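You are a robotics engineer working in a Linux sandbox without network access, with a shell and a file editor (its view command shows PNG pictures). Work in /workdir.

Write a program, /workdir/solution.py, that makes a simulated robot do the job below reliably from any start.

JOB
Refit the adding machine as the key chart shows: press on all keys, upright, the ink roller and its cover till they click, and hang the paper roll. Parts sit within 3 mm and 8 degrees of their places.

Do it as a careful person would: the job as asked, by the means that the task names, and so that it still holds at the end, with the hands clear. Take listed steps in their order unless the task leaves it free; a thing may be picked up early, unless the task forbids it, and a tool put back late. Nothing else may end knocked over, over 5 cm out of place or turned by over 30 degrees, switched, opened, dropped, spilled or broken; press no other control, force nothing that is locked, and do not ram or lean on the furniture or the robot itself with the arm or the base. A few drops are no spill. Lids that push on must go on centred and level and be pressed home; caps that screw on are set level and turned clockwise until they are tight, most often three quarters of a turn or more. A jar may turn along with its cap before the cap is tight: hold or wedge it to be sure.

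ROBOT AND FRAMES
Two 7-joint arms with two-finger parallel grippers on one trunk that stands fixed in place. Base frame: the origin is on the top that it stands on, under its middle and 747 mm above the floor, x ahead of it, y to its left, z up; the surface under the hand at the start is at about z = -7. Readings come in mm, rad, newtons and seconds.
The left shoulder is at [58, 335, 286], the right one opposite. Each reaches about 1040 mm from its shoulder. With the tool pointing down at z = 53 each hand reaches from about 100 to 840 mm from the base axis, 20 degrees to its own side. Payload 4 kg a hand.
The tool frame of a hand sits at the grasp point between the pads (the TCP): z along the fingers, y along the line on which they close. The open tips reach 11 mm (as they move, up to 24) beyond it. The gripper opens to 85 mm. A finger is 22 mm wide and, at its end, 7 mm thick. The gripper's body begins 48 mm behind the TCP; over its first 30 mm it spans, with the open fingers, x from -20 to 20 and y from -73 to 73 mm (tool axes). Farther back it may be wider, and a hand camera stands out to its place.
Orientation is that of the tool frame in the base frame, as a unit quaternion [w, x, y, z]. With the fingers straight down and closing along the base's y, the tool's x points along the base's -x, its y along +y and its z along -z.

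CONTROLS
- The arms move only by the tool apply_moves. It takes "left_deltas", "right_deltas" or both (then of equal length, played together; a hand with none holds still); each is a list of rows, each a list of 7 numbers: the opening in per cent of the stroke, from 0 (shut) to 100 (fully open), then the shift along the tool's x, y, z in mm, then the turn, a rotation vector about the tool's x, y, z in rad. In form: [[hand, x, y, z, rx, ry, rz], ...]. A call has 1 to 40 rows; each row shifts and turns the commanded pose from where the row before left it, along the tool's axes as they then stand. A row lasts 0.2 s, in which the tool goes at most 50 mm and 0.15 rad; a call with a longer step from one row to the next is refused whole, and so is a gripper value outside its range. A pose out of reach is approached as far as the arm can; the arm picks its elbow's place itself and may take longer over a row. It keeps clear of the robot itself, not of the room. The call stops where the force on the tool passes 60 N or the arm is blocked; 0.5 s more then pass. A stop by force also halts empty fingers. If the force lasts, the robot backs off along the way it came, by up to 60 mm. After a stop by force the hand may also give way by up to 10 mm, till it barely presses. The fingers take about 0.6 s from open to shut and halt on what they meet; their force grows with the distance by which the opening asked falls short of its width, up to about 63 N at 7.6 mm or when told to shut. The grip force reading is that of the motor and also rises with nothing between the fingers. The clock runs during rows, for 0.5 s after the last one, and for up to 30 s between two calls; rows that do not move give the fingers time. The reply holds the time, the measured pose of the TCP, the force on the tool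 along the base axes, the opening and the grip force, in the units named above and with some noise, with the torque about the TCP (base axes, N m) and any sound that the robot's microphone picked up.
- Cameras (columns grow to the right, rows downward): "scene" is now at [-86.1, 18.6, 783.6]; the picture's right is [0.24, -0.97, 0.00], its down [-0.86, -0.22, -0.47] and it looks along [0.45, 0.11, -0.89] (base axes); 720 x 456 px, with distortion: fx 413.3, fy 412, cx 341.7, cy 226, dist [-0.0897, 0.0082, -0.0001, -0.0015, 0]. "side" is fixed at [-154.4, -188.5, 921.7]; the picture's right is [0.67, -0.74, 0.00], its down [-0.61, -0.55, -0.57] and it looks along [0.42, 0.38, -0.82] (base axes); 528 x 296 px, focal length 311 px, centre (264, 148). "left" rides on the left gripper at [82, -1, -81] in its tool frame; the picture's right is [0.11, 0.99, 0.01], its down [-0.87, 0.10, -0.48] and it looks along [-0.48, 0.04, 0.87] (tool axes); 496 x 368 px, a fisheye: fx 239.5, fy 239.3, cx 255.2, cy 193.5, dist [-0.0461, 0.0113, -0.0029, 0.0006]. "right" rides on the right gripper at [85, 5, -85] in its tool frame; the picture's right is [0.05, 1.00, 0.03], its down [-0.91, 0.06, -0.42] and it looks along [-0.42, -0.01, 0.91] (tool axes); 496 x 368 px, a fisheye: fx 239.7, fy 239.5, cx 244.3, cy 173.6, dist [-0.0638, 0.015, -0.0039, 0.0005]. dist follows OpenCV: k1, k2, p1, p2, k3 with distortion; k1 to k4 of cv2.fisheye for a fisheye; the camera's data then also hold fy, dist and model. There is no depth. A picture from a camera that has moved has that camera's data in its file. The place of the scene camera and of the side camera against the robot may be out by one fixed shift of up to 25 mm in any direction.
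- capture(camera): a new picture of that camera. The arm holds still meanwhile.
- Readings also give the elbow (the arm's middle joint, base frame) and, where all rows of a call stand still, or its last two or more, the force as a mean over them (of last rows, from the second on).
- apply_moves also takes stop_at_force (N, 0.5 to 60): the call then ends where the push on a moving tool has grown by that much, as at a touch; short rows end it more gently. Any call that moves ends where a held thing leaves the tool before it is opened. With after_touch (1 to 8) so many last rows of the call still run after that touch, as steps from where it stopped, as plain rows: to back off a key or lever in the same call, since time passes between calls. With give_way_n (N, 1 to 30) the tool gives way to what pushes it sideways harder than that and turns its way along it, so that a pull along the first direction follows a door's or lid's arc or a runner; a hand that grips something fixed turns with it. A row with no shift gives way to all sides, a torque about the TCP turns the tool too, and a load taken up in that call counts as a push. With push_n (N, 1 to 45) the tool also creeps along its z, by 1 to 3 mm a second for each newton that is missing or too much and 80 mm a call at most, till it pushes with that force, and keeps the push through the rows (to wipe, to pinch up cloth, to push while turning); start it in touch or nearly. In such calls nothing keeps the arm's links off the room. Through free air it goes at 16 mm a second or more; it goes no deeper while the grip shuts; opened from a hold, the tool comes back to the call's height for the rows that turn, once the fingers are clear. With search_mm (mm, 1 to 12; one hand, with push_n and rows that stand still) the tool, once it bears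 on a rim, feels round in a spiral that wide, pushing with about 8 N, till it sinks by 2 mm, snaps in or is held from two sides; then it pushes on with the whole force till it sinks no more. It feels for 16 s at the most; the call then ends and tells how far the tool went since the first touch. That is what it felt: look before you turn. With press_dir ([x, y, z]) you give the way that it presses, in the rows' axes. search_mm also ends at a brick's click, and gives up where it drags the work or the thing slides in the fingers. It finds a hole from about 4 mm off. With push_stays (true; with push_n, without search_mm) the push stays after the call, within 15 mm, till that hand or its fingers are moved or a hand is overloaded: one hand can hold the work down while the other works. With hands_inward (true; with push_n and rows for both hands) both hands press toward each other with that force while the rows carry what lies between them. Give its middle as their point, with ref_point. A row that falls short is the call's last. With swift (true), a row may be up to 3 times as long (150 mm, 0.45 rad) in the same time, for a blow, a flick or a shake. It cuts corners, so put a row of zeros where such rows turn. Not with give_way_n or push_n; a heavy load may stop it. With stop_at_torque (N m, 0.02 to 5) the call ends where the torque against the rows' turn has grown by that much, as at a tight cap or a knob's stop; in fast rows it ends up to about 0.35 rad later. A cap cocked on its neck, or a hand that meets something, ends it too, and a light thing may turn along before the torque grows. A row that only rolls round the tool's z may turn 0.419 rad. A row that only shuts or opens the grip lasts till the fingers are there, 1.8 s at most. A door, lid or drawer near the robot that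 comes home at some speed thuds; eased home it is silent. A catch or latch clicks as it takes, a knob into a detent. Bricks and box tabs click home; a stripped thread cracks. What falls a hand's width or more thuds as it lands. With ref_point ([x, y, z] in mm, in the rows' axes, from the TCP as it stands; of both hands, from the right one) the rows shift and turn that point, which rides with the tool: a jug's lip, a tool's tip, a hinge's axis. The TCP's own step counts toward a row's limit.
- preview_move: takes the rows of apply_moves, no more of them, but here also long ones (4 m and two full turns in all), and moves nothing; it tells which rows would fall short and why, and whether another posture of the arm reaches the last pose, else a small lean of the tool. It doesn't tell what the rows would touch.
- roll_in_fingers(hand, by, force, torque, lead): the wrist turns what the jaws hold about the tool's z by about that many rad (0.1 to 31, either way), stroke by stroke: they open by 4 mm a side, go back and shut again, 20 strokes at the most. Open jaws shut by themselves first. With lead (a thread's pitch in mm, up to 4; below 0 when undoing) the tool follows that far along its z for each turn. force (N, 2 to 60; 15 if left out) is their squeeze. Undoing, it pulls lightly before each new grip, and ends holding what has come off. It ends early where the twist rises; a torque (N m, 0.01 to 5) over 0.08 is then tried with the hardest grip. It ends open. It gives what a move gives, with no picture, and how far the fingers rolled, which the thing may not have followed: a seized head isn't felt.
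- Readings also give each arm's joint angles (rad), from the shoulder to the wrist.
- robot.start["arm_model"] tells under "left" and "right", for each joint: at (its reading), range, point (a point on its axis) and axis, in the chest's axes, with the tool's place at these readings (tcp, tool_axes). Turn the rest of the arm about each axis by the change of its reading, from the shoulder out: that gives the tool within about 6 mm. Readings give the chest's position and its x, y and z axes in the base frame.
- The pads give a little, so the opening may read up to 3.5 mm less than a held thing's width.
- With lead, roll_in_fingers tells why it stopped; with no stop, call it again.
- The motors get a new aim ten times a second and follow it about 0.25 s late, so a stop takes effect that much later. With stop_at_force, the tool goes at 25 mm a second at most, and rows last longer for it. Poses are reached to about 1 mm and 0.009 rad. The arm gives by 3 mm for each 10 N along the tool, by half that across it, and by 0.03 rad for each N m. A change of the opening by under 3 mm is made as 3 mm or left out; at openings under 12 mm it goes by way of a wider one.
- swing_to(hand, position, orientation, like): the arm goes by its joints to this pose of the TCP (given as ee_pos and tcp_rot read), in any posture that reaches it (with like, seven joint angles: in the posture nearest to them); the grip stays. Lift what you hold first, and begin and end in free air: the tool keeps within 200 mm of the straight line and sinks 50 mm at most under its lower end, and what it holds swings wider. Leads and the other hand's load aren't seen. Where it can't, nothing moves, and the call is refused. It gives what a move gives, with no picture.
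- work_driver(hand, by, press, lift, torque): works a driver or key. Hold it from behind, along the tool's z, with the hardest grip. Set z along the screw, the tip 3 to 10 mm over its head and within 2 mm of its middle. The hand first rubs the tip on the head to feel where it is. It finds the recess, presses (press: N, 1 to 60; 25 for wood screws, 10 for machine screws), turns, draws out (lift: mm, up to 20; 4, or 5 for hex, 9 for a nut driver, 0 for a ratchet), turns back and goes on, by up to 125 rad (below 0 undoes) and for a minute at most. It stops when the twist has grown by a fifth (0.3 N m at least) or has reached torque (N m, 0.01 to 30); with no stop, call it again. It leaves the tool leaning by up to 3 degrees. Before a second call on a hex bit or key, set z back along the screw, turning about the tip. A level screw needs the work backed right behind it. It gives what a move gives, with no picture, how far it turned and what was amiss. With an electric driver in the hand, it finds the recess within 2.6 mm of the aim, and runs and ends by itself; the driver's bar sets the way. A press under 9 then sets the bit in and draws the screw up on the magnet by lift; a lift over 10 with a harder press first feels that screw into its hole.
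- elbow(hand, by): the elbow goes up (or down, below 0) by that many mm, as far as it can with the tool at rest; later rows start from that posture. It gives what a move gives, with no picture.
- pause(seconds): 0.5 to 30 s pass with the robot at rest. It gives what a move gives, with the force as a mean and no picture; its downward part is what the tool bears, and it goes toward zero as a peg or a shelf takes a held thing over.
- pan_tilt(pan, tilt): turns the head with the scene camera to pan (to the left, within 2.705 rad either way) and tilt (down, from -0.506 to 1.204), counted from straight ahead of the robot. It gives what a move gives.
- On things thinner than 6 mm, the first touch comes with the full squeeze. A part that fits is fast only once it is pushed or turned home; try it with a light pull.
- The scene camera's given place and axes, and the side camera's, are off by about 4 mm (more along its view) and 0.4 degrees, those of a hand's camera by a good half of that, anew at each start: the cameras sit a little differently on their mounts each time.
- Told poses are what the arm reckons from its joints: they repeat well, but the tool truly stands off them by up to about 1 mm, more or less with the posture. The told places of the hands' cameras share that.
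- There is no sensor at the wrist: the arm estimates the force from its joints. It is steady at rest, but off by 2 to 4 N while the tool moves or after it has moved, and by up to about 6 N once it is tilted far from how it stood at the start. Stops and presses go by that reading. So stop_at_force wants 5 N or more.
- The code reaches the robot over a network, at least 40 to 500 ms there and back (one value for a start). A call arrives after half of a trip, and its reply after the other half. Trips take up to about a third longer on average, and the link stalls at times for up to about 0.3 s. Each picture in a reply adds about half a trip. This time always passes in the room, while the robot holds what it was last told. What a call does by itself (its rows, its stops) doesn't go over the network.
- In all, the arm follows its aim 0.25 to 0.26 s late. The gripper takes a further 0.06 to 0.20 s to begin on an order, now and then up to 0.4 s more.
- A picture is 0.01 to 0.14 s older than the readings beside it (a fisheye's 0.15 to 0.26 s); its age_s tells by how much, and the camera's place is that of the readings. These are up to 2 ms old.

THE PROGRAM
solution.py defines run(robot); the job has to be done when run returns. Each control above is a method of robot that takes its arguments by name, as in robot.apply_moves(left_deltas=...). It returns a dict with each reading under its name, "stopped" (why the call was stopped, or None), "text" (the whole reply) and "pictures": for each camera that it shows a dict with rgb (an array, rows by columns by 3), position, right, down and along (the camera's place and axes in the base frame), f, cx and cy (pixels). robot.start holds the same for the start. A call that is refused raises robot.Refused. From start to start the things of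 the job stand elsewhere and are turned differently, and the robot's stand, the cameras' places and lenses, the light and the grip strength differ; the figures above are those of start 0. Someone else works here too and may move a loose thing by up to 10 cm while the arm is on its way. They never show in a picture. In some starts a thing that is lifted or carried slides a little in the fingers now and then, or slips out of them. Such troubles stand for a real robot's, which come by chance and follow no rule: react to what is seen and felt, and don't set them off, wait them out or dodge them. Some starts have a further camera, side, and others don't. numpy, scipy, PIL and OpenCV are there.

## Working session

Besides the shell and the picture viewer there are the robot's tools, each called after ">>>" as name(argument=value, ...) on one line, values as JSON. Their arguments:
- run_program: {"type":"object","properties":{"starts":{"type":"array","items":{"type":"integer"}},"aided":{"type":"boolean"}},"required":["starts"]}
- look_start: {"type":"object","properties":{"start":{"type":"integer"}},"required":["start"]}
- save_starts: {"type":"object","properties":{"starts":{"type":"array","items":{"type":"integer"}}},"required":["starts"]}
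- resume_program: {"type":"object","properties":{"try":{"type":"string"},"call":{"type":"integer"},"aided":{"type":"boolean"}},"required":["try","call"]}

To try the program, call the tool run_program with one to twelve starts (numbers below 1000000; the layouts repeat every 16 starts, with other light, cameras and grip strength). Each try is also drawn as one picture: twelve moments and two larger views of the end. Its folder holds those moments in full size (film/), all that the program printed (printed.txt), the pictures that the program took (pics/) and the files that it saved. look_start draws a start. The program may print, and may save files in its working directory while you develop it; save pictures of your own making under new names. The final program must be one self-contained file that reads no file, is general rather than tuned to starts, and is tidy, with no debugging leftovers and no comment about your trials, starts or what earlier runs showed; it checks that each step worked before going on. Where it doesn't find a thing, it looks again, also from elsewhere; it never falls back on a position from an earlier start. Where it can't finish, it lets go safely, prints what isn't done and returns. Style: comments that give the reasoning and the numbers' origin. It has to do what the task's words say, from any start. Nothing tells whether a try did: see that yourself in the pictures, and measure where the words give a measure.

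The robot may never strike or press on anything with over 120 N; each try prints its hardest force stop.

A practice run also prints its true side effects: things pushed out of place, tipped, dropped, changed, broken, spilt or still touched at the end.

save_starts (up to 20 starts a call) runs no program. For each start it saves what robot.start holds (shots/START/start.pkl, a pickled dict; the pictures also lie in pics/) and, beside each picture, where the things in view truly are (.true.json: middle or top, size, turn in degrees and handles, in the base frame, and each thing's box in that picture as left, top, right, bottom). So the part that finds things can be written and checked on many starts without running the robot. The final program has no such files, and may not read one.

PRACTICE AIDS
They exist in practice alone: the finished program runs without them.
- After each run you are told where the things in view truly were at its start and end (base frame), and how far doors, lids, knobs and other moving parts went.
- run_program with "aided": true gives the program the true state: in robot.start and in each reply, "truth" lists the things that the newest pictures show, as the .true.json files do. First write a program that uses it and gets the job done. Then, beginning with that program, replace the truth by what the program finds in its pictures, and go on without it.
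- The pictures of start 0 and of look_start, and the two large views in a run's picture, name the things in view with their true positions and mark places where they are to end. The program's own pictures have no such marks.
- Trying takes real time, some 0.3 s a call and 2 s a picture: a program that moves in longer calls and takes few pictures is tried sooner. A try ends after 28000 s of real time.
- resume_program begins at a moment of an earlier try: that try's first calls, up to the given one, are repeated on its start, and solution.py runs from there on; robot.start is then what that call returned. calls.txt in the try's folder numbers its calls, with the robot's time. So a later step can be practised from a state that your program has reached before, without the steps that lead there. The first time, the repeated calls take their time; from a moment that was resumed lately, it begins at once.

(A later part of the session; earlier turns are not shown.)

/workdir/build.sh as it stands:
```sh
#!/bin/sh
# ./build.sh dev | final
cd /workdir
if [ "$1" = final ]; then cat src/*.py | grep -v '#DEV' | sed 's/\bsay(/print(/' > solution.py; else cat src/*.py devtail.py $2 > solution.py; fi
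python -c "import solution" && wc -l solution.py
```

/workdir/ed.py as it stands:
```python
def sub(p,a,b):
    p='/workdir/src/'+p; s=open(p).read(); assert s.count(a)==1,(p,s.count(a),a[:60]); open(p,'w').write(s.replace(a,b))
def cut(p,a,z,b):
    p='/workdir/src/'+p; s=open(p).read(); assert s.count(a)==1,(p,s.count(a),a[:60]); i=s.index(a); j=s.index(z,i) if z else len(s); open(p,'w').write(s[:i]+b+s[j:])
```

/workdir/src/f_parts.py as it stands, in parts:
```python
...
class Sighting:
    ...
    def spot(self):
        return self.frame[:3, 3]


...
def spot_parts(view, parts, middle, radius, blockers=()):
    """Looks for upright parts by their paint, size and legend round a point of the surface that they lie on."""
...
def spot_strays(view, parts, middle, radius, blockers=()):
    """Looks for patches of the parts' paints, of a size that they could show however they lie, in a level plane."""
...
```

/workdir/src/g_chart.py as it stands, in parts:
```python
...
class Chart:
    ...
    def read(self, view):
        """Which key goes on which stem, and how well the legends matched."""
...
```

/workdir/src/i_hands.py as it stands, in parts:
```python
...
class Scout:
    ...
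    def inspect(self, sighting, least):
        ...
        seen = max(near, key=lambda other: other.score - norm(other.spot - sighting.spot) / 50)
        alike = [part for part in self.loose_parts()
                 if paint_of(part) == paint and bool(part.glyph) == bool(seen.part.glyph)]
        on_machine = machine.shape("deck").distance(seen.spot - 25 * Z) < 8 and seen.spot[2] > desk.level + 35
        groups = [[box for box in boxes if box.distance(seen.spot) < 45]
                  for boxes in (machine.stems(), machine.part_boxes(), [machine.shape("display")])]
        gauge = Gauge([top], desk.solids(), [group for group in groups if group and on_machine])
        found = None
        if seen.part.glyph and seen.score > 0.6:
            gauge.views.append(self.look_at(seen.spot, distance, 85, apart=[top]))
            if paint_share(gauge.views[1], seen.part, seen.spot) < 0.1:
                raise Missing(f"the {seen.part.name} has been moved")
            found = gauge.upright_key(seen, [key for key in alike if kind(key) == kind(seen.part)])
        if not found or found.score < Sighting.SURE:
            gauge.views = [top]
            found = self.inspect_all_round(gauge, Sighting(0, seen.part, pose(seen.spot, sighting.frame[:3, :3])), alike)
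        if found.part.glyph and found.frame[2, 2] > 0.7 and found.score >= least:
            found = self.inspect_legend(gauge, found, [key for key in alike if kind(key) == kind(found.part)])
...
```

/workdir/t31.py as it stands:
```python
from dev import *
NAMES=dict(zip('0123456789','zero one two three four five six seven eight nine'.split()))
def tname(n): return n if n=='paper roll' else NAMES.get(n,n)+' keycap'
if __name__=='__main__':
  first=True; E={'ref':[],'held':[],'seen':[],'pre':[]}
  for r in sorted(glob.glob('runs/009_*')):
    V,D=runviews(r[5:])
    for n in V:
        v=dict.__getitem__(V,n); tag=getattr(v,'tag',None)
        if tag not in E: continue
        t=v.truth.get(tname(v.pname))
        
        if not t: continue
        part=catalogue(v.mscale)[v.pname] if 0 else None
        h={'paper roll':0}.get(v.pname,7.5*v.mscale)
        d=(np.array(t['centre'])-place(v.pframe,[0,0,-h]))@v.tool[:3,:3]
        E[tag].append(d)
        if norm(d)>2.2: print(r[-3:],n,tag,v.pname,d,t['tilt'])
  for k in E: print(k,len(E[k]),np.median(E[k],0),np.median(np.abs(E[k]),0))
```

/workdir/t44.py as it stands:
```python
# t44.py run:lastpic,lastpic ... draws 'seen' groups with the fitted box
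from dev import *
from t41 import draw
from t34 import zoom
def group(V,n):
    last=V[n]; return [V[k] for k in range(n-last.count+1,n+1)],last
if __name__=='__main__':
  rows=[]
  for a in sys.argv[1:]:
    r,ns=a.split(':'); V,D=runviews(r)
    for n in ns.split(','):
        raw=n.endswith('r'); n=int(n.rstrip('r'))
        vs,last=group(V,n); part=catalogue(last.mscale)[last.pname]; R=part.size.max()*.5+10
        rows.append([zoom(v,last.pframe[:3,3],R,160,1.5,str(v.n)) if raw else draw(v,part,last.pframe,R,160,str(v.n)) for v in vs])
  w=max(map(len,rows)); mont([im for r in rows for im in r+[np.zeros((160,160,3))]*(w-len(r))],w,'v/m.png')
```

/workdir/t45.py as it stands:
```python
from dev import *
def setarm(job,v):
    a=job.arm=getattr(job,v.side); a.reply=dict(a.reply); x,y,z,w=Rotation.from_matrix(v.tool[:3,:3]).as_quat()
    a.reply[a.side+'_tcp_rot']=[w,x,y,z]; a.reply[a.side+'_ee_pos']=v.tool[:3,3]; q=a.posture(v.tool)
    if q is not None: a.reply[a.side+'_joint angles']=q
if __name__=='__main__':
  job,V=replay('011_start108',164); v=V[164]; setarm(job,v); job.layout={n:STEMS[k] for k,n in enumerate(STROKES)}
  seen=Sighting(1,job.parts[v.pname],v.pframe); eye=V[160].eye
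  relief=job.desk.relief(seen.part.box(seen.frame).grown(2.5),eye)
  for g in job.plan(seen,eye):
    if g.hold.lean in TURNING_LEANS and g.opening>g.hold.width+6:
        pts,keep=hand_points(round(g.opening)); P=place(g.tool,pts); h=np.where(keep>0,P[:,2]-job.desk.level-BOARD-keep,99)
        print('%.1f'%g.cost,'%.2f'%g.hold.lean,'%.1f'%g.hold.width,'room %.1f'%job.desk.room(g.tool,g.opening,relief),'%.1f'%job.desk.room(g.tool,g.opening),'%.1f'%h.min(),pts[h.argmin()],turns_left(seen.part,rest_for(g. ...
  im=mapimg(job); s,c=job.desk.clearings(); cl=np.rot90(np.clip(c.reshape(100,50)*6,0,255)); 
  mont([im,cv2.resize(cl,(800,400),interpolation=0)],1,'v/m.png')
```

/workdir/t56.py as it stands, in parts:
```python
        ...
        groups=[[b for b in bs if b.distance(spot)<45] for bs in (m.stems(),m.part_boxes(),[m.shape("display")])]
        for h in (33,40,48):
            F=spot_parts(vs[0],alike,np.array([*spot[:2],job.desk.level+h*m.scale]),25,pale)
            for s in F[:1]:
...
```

```bash
cd /workdir && python - <<'EOF'
s=open('t56.py').read()
s=s.replace("for h in (33,40,48):","for h in (46,):").replace("F=spot_parts(vs[0],alike,np.array([*spot[:2],job.desk.level+h*m.scale]),25,pale)","F=spot_strays(vs[0],alike,np.array([*spot[:2],job.desk.level+h*m.scale]),25,pale)")
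open('t56.py','w').write(s)
EOF
python t56.py 015_start119:142,190 014_start106:83,182,239; grep -h "seen" runs/014*/log.txt | awk -F'[][]' '{split($2,a," "); if (a[3]>35) print}' | cut -c1-130
```

```text
015_start119 142 4 [276.9  213.34  40.31] 0.9998441590712647 [277.0, 213.0, 32.0]
   46 9 0.49 [('4', 0.95, 277.8, 213.4, 31.5), ('4', 0.94, 277.7, 212.8, 32.0), ('4', 0.95, 277.7, 213.4, 32.6), ('4', 0.96, 277.6, 213.4, 32.9)]
015_start119 190 4 [277.16 213.53  39.87] 0.9982708113459545 [277.0, 213.0, 32.0]
   46 4 0.49 [('4', 0.0, 278.4, 214.0, 40.7), ('4', 0.95, 277.3, 212.8, 31.2), ('4', 0.95, 277.2, 213.1, 32.6), ('4', 0.0, 276.7, 213.8, 37.3)]
014_start106 83 3 [428.78 238.23  36.62] 0.9999976031628863 [429.0, 238.0, 33.0]
   46 9 0.47 [('3', 0.94, 428.7, 237.8, 32.2), ('3', 0.94, 428.6, 237.9, 33.2), ('3', 0.95, 428.9, 238.0, 33.0), ('3', 0.95, 428.8, 237.9, 32.8)]
014_start106 182 3 [428.45 238.52  38.66] 0.9996824429151941 [429.0, 239.0, 33.0]
   46 3 0.46 [('3', 0.96, 428.6, 237.8, 32.3), ('3', 0.95, 428.4, 237.9, 33.1), ('3', 0.96, 428.6, 238.0, 33.8), ('3', 0.95, 428.5, 237.9, 33.2)]
014_start106 239 3 [427.88 238.09  36.26] 0.9926177222058621 [429.0, 238.0, 33.0]
   46 3 0.46 [('3', 0.95, 428.2, 237.5, 32.3), ('3', 0.93, 428.2, 237.7, 33.4), ('3', 0.92, 428.4, 237.7, 33.9), ('3', 0.93, 428.8, 237.5, 32.9)]
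1828 c883 p181 SETBACK the divide is not where it was seen [ 324.5 -283.2   70.8] 85.30 
3681 c1821 p356 SETBACK the 6 is not where it was seen [-33.1 435.9 104. ] 84.70 
3710 c1833 p357 SETBACK the 6 is not where it was seen [ 191.8 -296.7  108. ] 85.30 
3719 c1837 p358 SETBACK the 0 is not where it was seen [273.4 144.2  92.3] 85.30 
4046 c2000 p397 SETBACK the 8 is not where it was seen [187.4 374.  110.4] 85.30 
4052 c2003 p398 SETBACK the 5 is not where it was seen [-33.1 434.8 104. ] 85.30 
4097 c2020 p404 seen 5 0.49 1.00 [257.9  148.37  42.99] -90.04 tilt 63.73
4130 c2034 p409 seen 5 0.49 1.00 [257.58 148.23  42.77] -90.05 tilt 64.15
4334 c2124 p424 SETBACK the 5 is not where it was seen [ 182.9 -273.3  107.9] 85.30 
4341 c2127 p425 SETBACK the 5 is not where it was seen [ 277.  -553.9   70.7] 85.30 
4376 c2144 p430 seen 8 0.50 0.86 [192.57 143.87  39.82] 101.76 tilt 123.67
4424 c2163 p435 seen 8 0.50 0.81 [193.93 143.9   40.06] -166.89 tilt 119.84
4513 c2203 p442 seen 0 0.50 1.00 [183.42 141.72  37.85] -1.49 tilt 179.58
4604 c2241 p449 seen 8 0.48 0.64 [331.6  -77.89  36.6 ] -111.38 tilt 0.00
4628 c2249 p451 SETBACK the 8 is not where it was seen [231.  164.3  70.5] 85.30 
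4704 c2279 p462 seen 8 0.49 0.72 [332.65 -77.9   36.71] 67.76 tilt 0.00
4726 c2283 p463 SETBACK the 0 is not where it was seen [365.9 242.   95.6] 85.30 
4730 c2285 p464 SETBACK the point is not where it was seen [462.5 282.7  73.7] 85.30 
5058 c2433 p501 SETBACK the 8 is not where it was seen [ 173.3 -404.3  107.4] 85.30 
5063 c2436 p502 SETBACK the 8 is not where it was seen [ 200.9 -352.8  105.1] 85.30 
5120 c2459 p510 SETBACK the 8 is not where it was seen [ 262.1 -103.1   70.9] 85.30 
5124 c2461 p511 SETBACK the 8 is not where it was seen [ 427.2 -183.6   72.3] 85.30 
5287 c2526 p536 seen 0 0.32 0.52 [504.76 200.53  46.65] -19.30 tilt 90.00
5302 c2530 p537 SETBACK the 0 is not where it was seen [ 340.9 -125.8   72.2] 85.30 
809 c516 p102 SETBACK the 8 is not where it was seen [346.8 275.4  71.7] 85.20 
1019 c646 p127 seen 1 0.47 1.00 [226.12 187.19  40.85] 33.76 tilt 89.70
1571 c1007 p188 seen 5 0.50 1.00 [322.81 193.3   55.23] -156.76 tilt 171.87
1174 c672 p136 seen 6 0.49 1.00 [334.21 219.31  52.45] -35.86 tilt 0.29
1227 c702 p140 SETBACK the 8 is not where it was seen [247.  496.2  69.9] 85.20 
1289 c743 p148 SETBACK the 4 was not seen from two sides [265.4 317.7 117.9] 85.20 
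1605 c933 p177 SETBACK the 6 is not where it was seen [449.2 175.2  69.5] 84.90 
1608 c935 p178 SETBACK the point is not where it was seen [417.4 343.2  69.5] 84.90 
2464 c1363 p271 seen cover 0.75 1.00 [379.27   0.83  42.51] 149.95 tilt 90.00
593 c363 p83 seen 3 0.46 0.70 [428.78 238.23  42.04] 176.18 tilt 0.13
1331 c830 p170 SETBACK the point is not where it was seen [ 300.7 -451.8   69.3] 84.80 
1345 c836 p171 SETBACK the 9 is not where it was seen [488.5 389.   69.4] 85.30 
1368 c848 p176 seen 3 0.48 1.00 [428.36 238.47  38.01] 176.10 tilt 0.89
1411 c871 p182 seen 3 0.46 0.77 [428.45 238.52  43.64] 176.79 tilt 1.44
1687 c1028 p221 seen 3 0.48 1.00 [427.51 237.71  40.7 ] 178.56 tilt 9.27
1726 c1044 p226 seen 3 0.47 1.00 [427.9  238.51  41.31] 178.72 tilt 8.01
1787 c1075 p233 seen 3 0.48 1.00 [427.28 237.51  42.77] 176.31 tilt 15.59
1834 c1100 p239 seen 3 0.45 1.00 [427.88 238.09  41.82] -176.77 tilt 6.97
1882 c1125 p246 seen 3 0.49 0.98 [427.9  238.06  41.76] -174.75 tilt 4.52
1921 c1144 p249 SETBACK the 3 is not where it was seen [497.3 287.1  68.7] 85.30 
2036 c1203 p271 seen 3 0.47 0.92 [427.1  237.69  42.05] 177.01 tilt 16.16
2069 c1217 p276 seen 3 0.49 0.80 [427.14 237.57  42.5 ] 178.18 tilt 9.26
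2096 c1227 p278 SETBACK the 3 is not where it was seen [147.3 435.9 106.3] 85.30 
2106 c1232 p279 SETBACK the 3 is not where it was seen [495.4 293.5  69.5] 85.30 
2308 c1333 p313 seen 3 0.49 0.76 [427.18 237.74  42.35] 178.07 tilt 10.74
2332 c1340 p314 SETBACK the 3 is not where it was seen [ 481.5 -226.8   71.1] 85.30 
1286 c774 p150 seen 0 0.50 1.00 [210.4  183.65  38.71] -93.06 tilt 2.92
1835 c1098 p204 SETBACK the 6 is not where it was seen [483.   29.1  69.2] 85.10 
1839 c1101 p205 SETBACK the point is not where it was seen [216.9 156.2  67.7] 85.10 
1887 c1122 p211 SETBACK the point is not where it was seen [498.  341.5  68.9] 85.10 
317 c141 p43 seen times 0.48 1.00 [363.09  60.2   37.48] 150.23 tilt 2.26
2032 c1035 p204 SETBACK the 7 is not where it was seen [524.1 272.8  87.5] 85.10 
3220 c1595 p311 SETBACK the 6 is not where it was seen [ 446.4 -284.7   72.2] 85.10 
3225 c1597 p312 SETBACK the 7 is not where it was seen [ 435.2 -217.7   71.6] 85.10 
3239 c1602 p313 SETBACK the point is not where it was seen [461.3 293.1  86.5] 85.10 
3656 c1802 p365 SETBACK the 5 is not where it was seen [351.2  59.5  79.4] 85.10 
```

```bash
cd /workdir && python - <<'EOF'
from ed import *
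sub('i_hands.py','        if seen.part.glyph and seen.score > 0.6:\n','        if seen.part.glyph and (seen.score > 0.6 or on_machine):\n')
EOF
./build.sh dev; cat src/a_base.py src/g_chart.py
```

```text
2396 solution.py
import collections
import contextlib
import copy
import functools
import itertools
import math

import cv2
import numpy as np
from numpy.lib.stride_tricks import sliding_window_view
from scipy.ndimage import gaussian_filter, gaussian_filter1d, label, map_coordinates
from scipy.optimize import least_squares, linear_sum_assignment
from scipy.spatial.transform import Rotation

# ----------------------------------------------------------------------------
# Geometry. Lengths are in mm, angles in rad, poses are 4 x 4 matrices.
# ----------------------------------------------------------------------------
X, Y, Z = np.eye(3)
DEG = math.pi / 180
FINGERS_DOWN = np.diag([1.0, -1.0, -1.0])   # tool axes: camera toward +x, fingers down


def turn(vector):
    return cv2.Rodrigues(np.asarray(vector, float))[0]


def turn_of(matrix):
    return Rotation.from_matrix(matrix).as_rotvec()


def pose(position=(0, 0, 0), rotation=np.eye(3)):
    result = np.eye(4)
    result[:3, :3], result[:3, 3] = rotation, position
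    return result


def inverse(frame):
    return pose(-frame[:3, :3].T @ frame[:3, 3], frame[:3, :3].T)


def place(frame, points):
    """Points given in a frame, expressed in that frame's parent."""
    return np.asarray(points, float) @ frame[:3, :3].T + frame[:3, 3]


def shifted(frame, shift):
    return pose(frame[:3, 3] + shift, frame[:3, :3])


def norm(vectors):
    return np.linalg.norm(vectors, axis=-1)


def unit(vectors):
    return vectors / (norm(vectors)[..., None] + 1e-12)


def wrap(angle):
    return (angle + math.pi) % (2 * math.pi) - math.pi


def heading(vector):
    return math.atan2(vector[1], vector[0])


def angle_about(axis, start, end):
    return math.atan2(np.cross(start, end) @ axis, start @ end)


def swing_between(start, end):
    """The shortest rotation vector that takes one unit vector to another."""
    axis = np.cross(start, end)
    if norm(axis) < 1e-6 and start @ end < 0:
        return math.pi * unit(np.cross(start, [1.0, 0.3, 0.1]))
    return unit(axis) * math.atan2(norm(axis), start @ end)


def gap_between(a, b):
    """Distance and angle between two poses."""
    return norm(a[:3, 3] - b[:3, 3]), norm(turn_of(a[:3, :3].T @ b[:3, :3]))


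class Setback(Exception):
    """A step did not work; the caller may look again and retry."""


class Missing(Setback):
    """A part is not where it was expected."""


class Lost(Setback):
    """A part has left the hand without being home."""


# ----------------------------------------------------------------------------
# Pictures
# ----------------------------------------------------------------------------
class View:
    """One picture with its lens and the pose of its camera."""

    def __init__(self, picture):
        self.rgb = np.asarray(picture["rgb"], np.float32)
        axes = np.column_stack([picture["right"], picture["down"], picture["along"]])
        self.camera = pose(picture["position"], Rotation.from_matrix(axes).as_matrix())
        self.focal = np.array([picture["f"], picture.get("fy", picture["f"])])
        self.centre = np.array([picture["cx"], picture["cy"]])
        self.dist = np.array(picture.get("dist", np.zeros(5)), float)
        self.fisheye = picture.get("model") == "fisheye"
        self.tool = self.gap = self.tints = None    # of the hand that carries the camera

    @property
    def eye(self):
        return self.camera[:3, 3]

    def project(self, points):
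        q = (np.asarray(points, float) - self.eye) @ self.camera[:3, :3]
        k = self.dist
        if self.fisheye:
            r = np.hypot(q[..., 0], q[..., 1]) + 1e-9
            angle = np.arctan2(r, q[..., 2])
            flat = q[..., :2] * (angle * self._stretch(angle) / r)[..., None]
        else:
            x, y = np.moveaxis(np.clip(q[..., :2] / np.maximum(q[..., 2:], 1), -1.5, 1.5), -1, 0)
            r2 = x * x + y * y
            gain = 1 + r2 * (k[0] + r2 * (k[1] + r2 * k[4]))
            flat = np.stack([x * gain + 2 * k[2] * x * y + k[3] * (r2 + 2 * x * x),
                             y * gain + 2 * k[3] * x * y + k[2] * (r2 + 2 * y * y)], -1)
        return flat * self.focal + self.centre

    def _stretch(self, angle):
        a2, k = angle * angle, self.dist
        return 1 + a2 * (k[0] + a2 * (k[1] + a2 * (k[2] + a2 * k[3])))

    def rays(self, pixels):
        flat = (np.asarray(pixels, float) - self.centre) / self.focal
        if self.fisheye:
            angle = radius = norm(flat)[..., None] + 1e-9
            for _ in range(7):
                angle = radius / self._stretch(angle)
            q = np.concatenate([flat * np.sin(angle) / radius, np.cos(angle)], -1)
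        else:
            flat = cv2.undistortPoints(flat.reshape(-1, 1, 2), np.eye(3), self.dist).reshape(flat.shape)
            q = unit(np.concatenate([flat, np.ones_like(flat[..., :1])], -1))
        return q @ self.camera[:3, :3].T

    def sample(self, points):
        """The colours seen at an array (rows, columns, 3) of points."""
        pixels = self.project(points).astype(np.float32)
        return cv2.remap(self.rgb, pixels[..., 0], pixels[..., 1], cv2.INTER_CUBIC,
                         borderMode=cv2.BORDER_REPLICATE)


def plane_grid(frame, width, height, step):
    """Points of a frame's x-y plane, laid out as a picture with x right and y up."""
    across = (np.arange(width) - (width - 1) / 2) * step
    up = ((height - 1) / 2 - np.arange(height)) * step
    return frame[:3, 3] + across[None, :, None] * frame[:3, 0] + up[:, None, None] * frame[:3, 1]


# ----------------------------------------------------------------------------
# The key chart
# ----------------------------------------------------------------------------
class Chart:
    """The chart on its easel. Its frame lies on the desk under the middle column of keys, y away from the reader.

    The numbers are read off a picture of it that was rectified to its plane.
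    """
    MIDDLE, EXTENT = np.array([75, 0, 115]), 380
    LEAN, PITCH, ENLARGED = 60 * DEG, 48.4, 2.44

    def __init__(self, frame=np.eye(4), scale=1.0):
        self.frame, self.scale = frame, scale

    @classmethod
    def find(cls, view):
        """Seeks the chart along the back of the desk. Its look changes with its place, so it takes several sketches."""
        rough = [spot(cls(), view, np.array([540, y, 0]), 110, np.arange(-115, -64, 5) * DEG, (0.9, 0.98, 1.06), 7.0)[1]
                 for y in range(-150, 351, 100)]
        finds = [spot(chart, view, chart.frame[:3, 3], 40, heading(chart.frame[:3, 0]) + np.arange(-8, 9, 2) * DEG,
                      np.arange(0.85, 1.13, 0.03), 4.0) for chart in rough]
        chart = max(finds, key=lambda find: find[0])[1]
        chart.settle(view, 0.0)
        return chart

    def field(self, x, y, width, height, frame=None):
        sheet = (self.frame if frame is None else frame) @ pose(rotation=turn(X * self.LEAN))
        return Box(sheet @ pose(self.scale * np.array([x, y, 0])), self.scale * np.array([width, height, 0.1]))

    def cell(self, cell, frame=None):
        width, height = (self.PITCH * (2 if index % 1 else 1) - 5 for index in cell)
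        return self.field((cell[0] - 2) * self.PITCH, 187.5 - cell[1] * self.PITCH, width, height, frame)

    def shades(self, frame=None):
        """The sheet, the machine drawn on it, its display and its keys."""
        fields = [((83, 157, 440, 314), 190), ((1, 132.5, 252, 243), 85), ((1, 232, 195, 28), 170)]
        return ([(self.field(*field, frame), level) for field, level in fields]
                + [(self.cell(cell, frame), 170) for cell in STEMS])

    def paint(self, patch, frame, swell):
        outlines = [patch.outside(box.corners()) - swell for box, _ in self.shades(frame)[1:]]
        return outlines[0], [patch.cover(outline) for outline in outlines[1:]]

    def settle(self, view, level):
        """Fits the pose to a view, and takes the distance from the rule that the chart stands on the desk."""
        patch = Patch(view, self.shades()[1][0].corners(), 15)
        frame, _ = fit_part(self, [patch], self.frame, [15, 15, 30, 0.02, 0.01, 0.1], (8, 4))
        stretch = (level - view.eye[2]) / (frame[2, 3] - view.eye[2])
        self.frame, self.scale = shifted(frame, (stretch - 1) * (frame[:3, 3] - view.eye)), self.scale * stretch

    def read(self, view):
        """Which key goes on which stem, and how well the legends matched."""
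        keys = [part for part in catalogue(1.0).values() if part.glyph]
        scores = np.full((len(STEMS), len(keys)), -9.0)
        for row, cell in zip(scores, STEMS):
            span = tuple(2 if index % 1 else 1 for index in cell)
            fitting = [key for key in keys if CELLS_SPANNED.get(key.name, (1, 1)) == span]
            frame = self.cell(cell).frame @ np.diag([self.ENLARGED * self.scale] * 3 + [1])
            for score, index, _ in read_marks(view, frame, [key.glyph for key in fitting], 1.8, [0]):
                row[keys.index(fitting[index])] = score
        cells, chosen = linear_sum_assignment(-scores)
        return {keys[k].name: STEMS[c] for c, k in zip(cells, chosen)}, scores[cells, chosen].mean()
```

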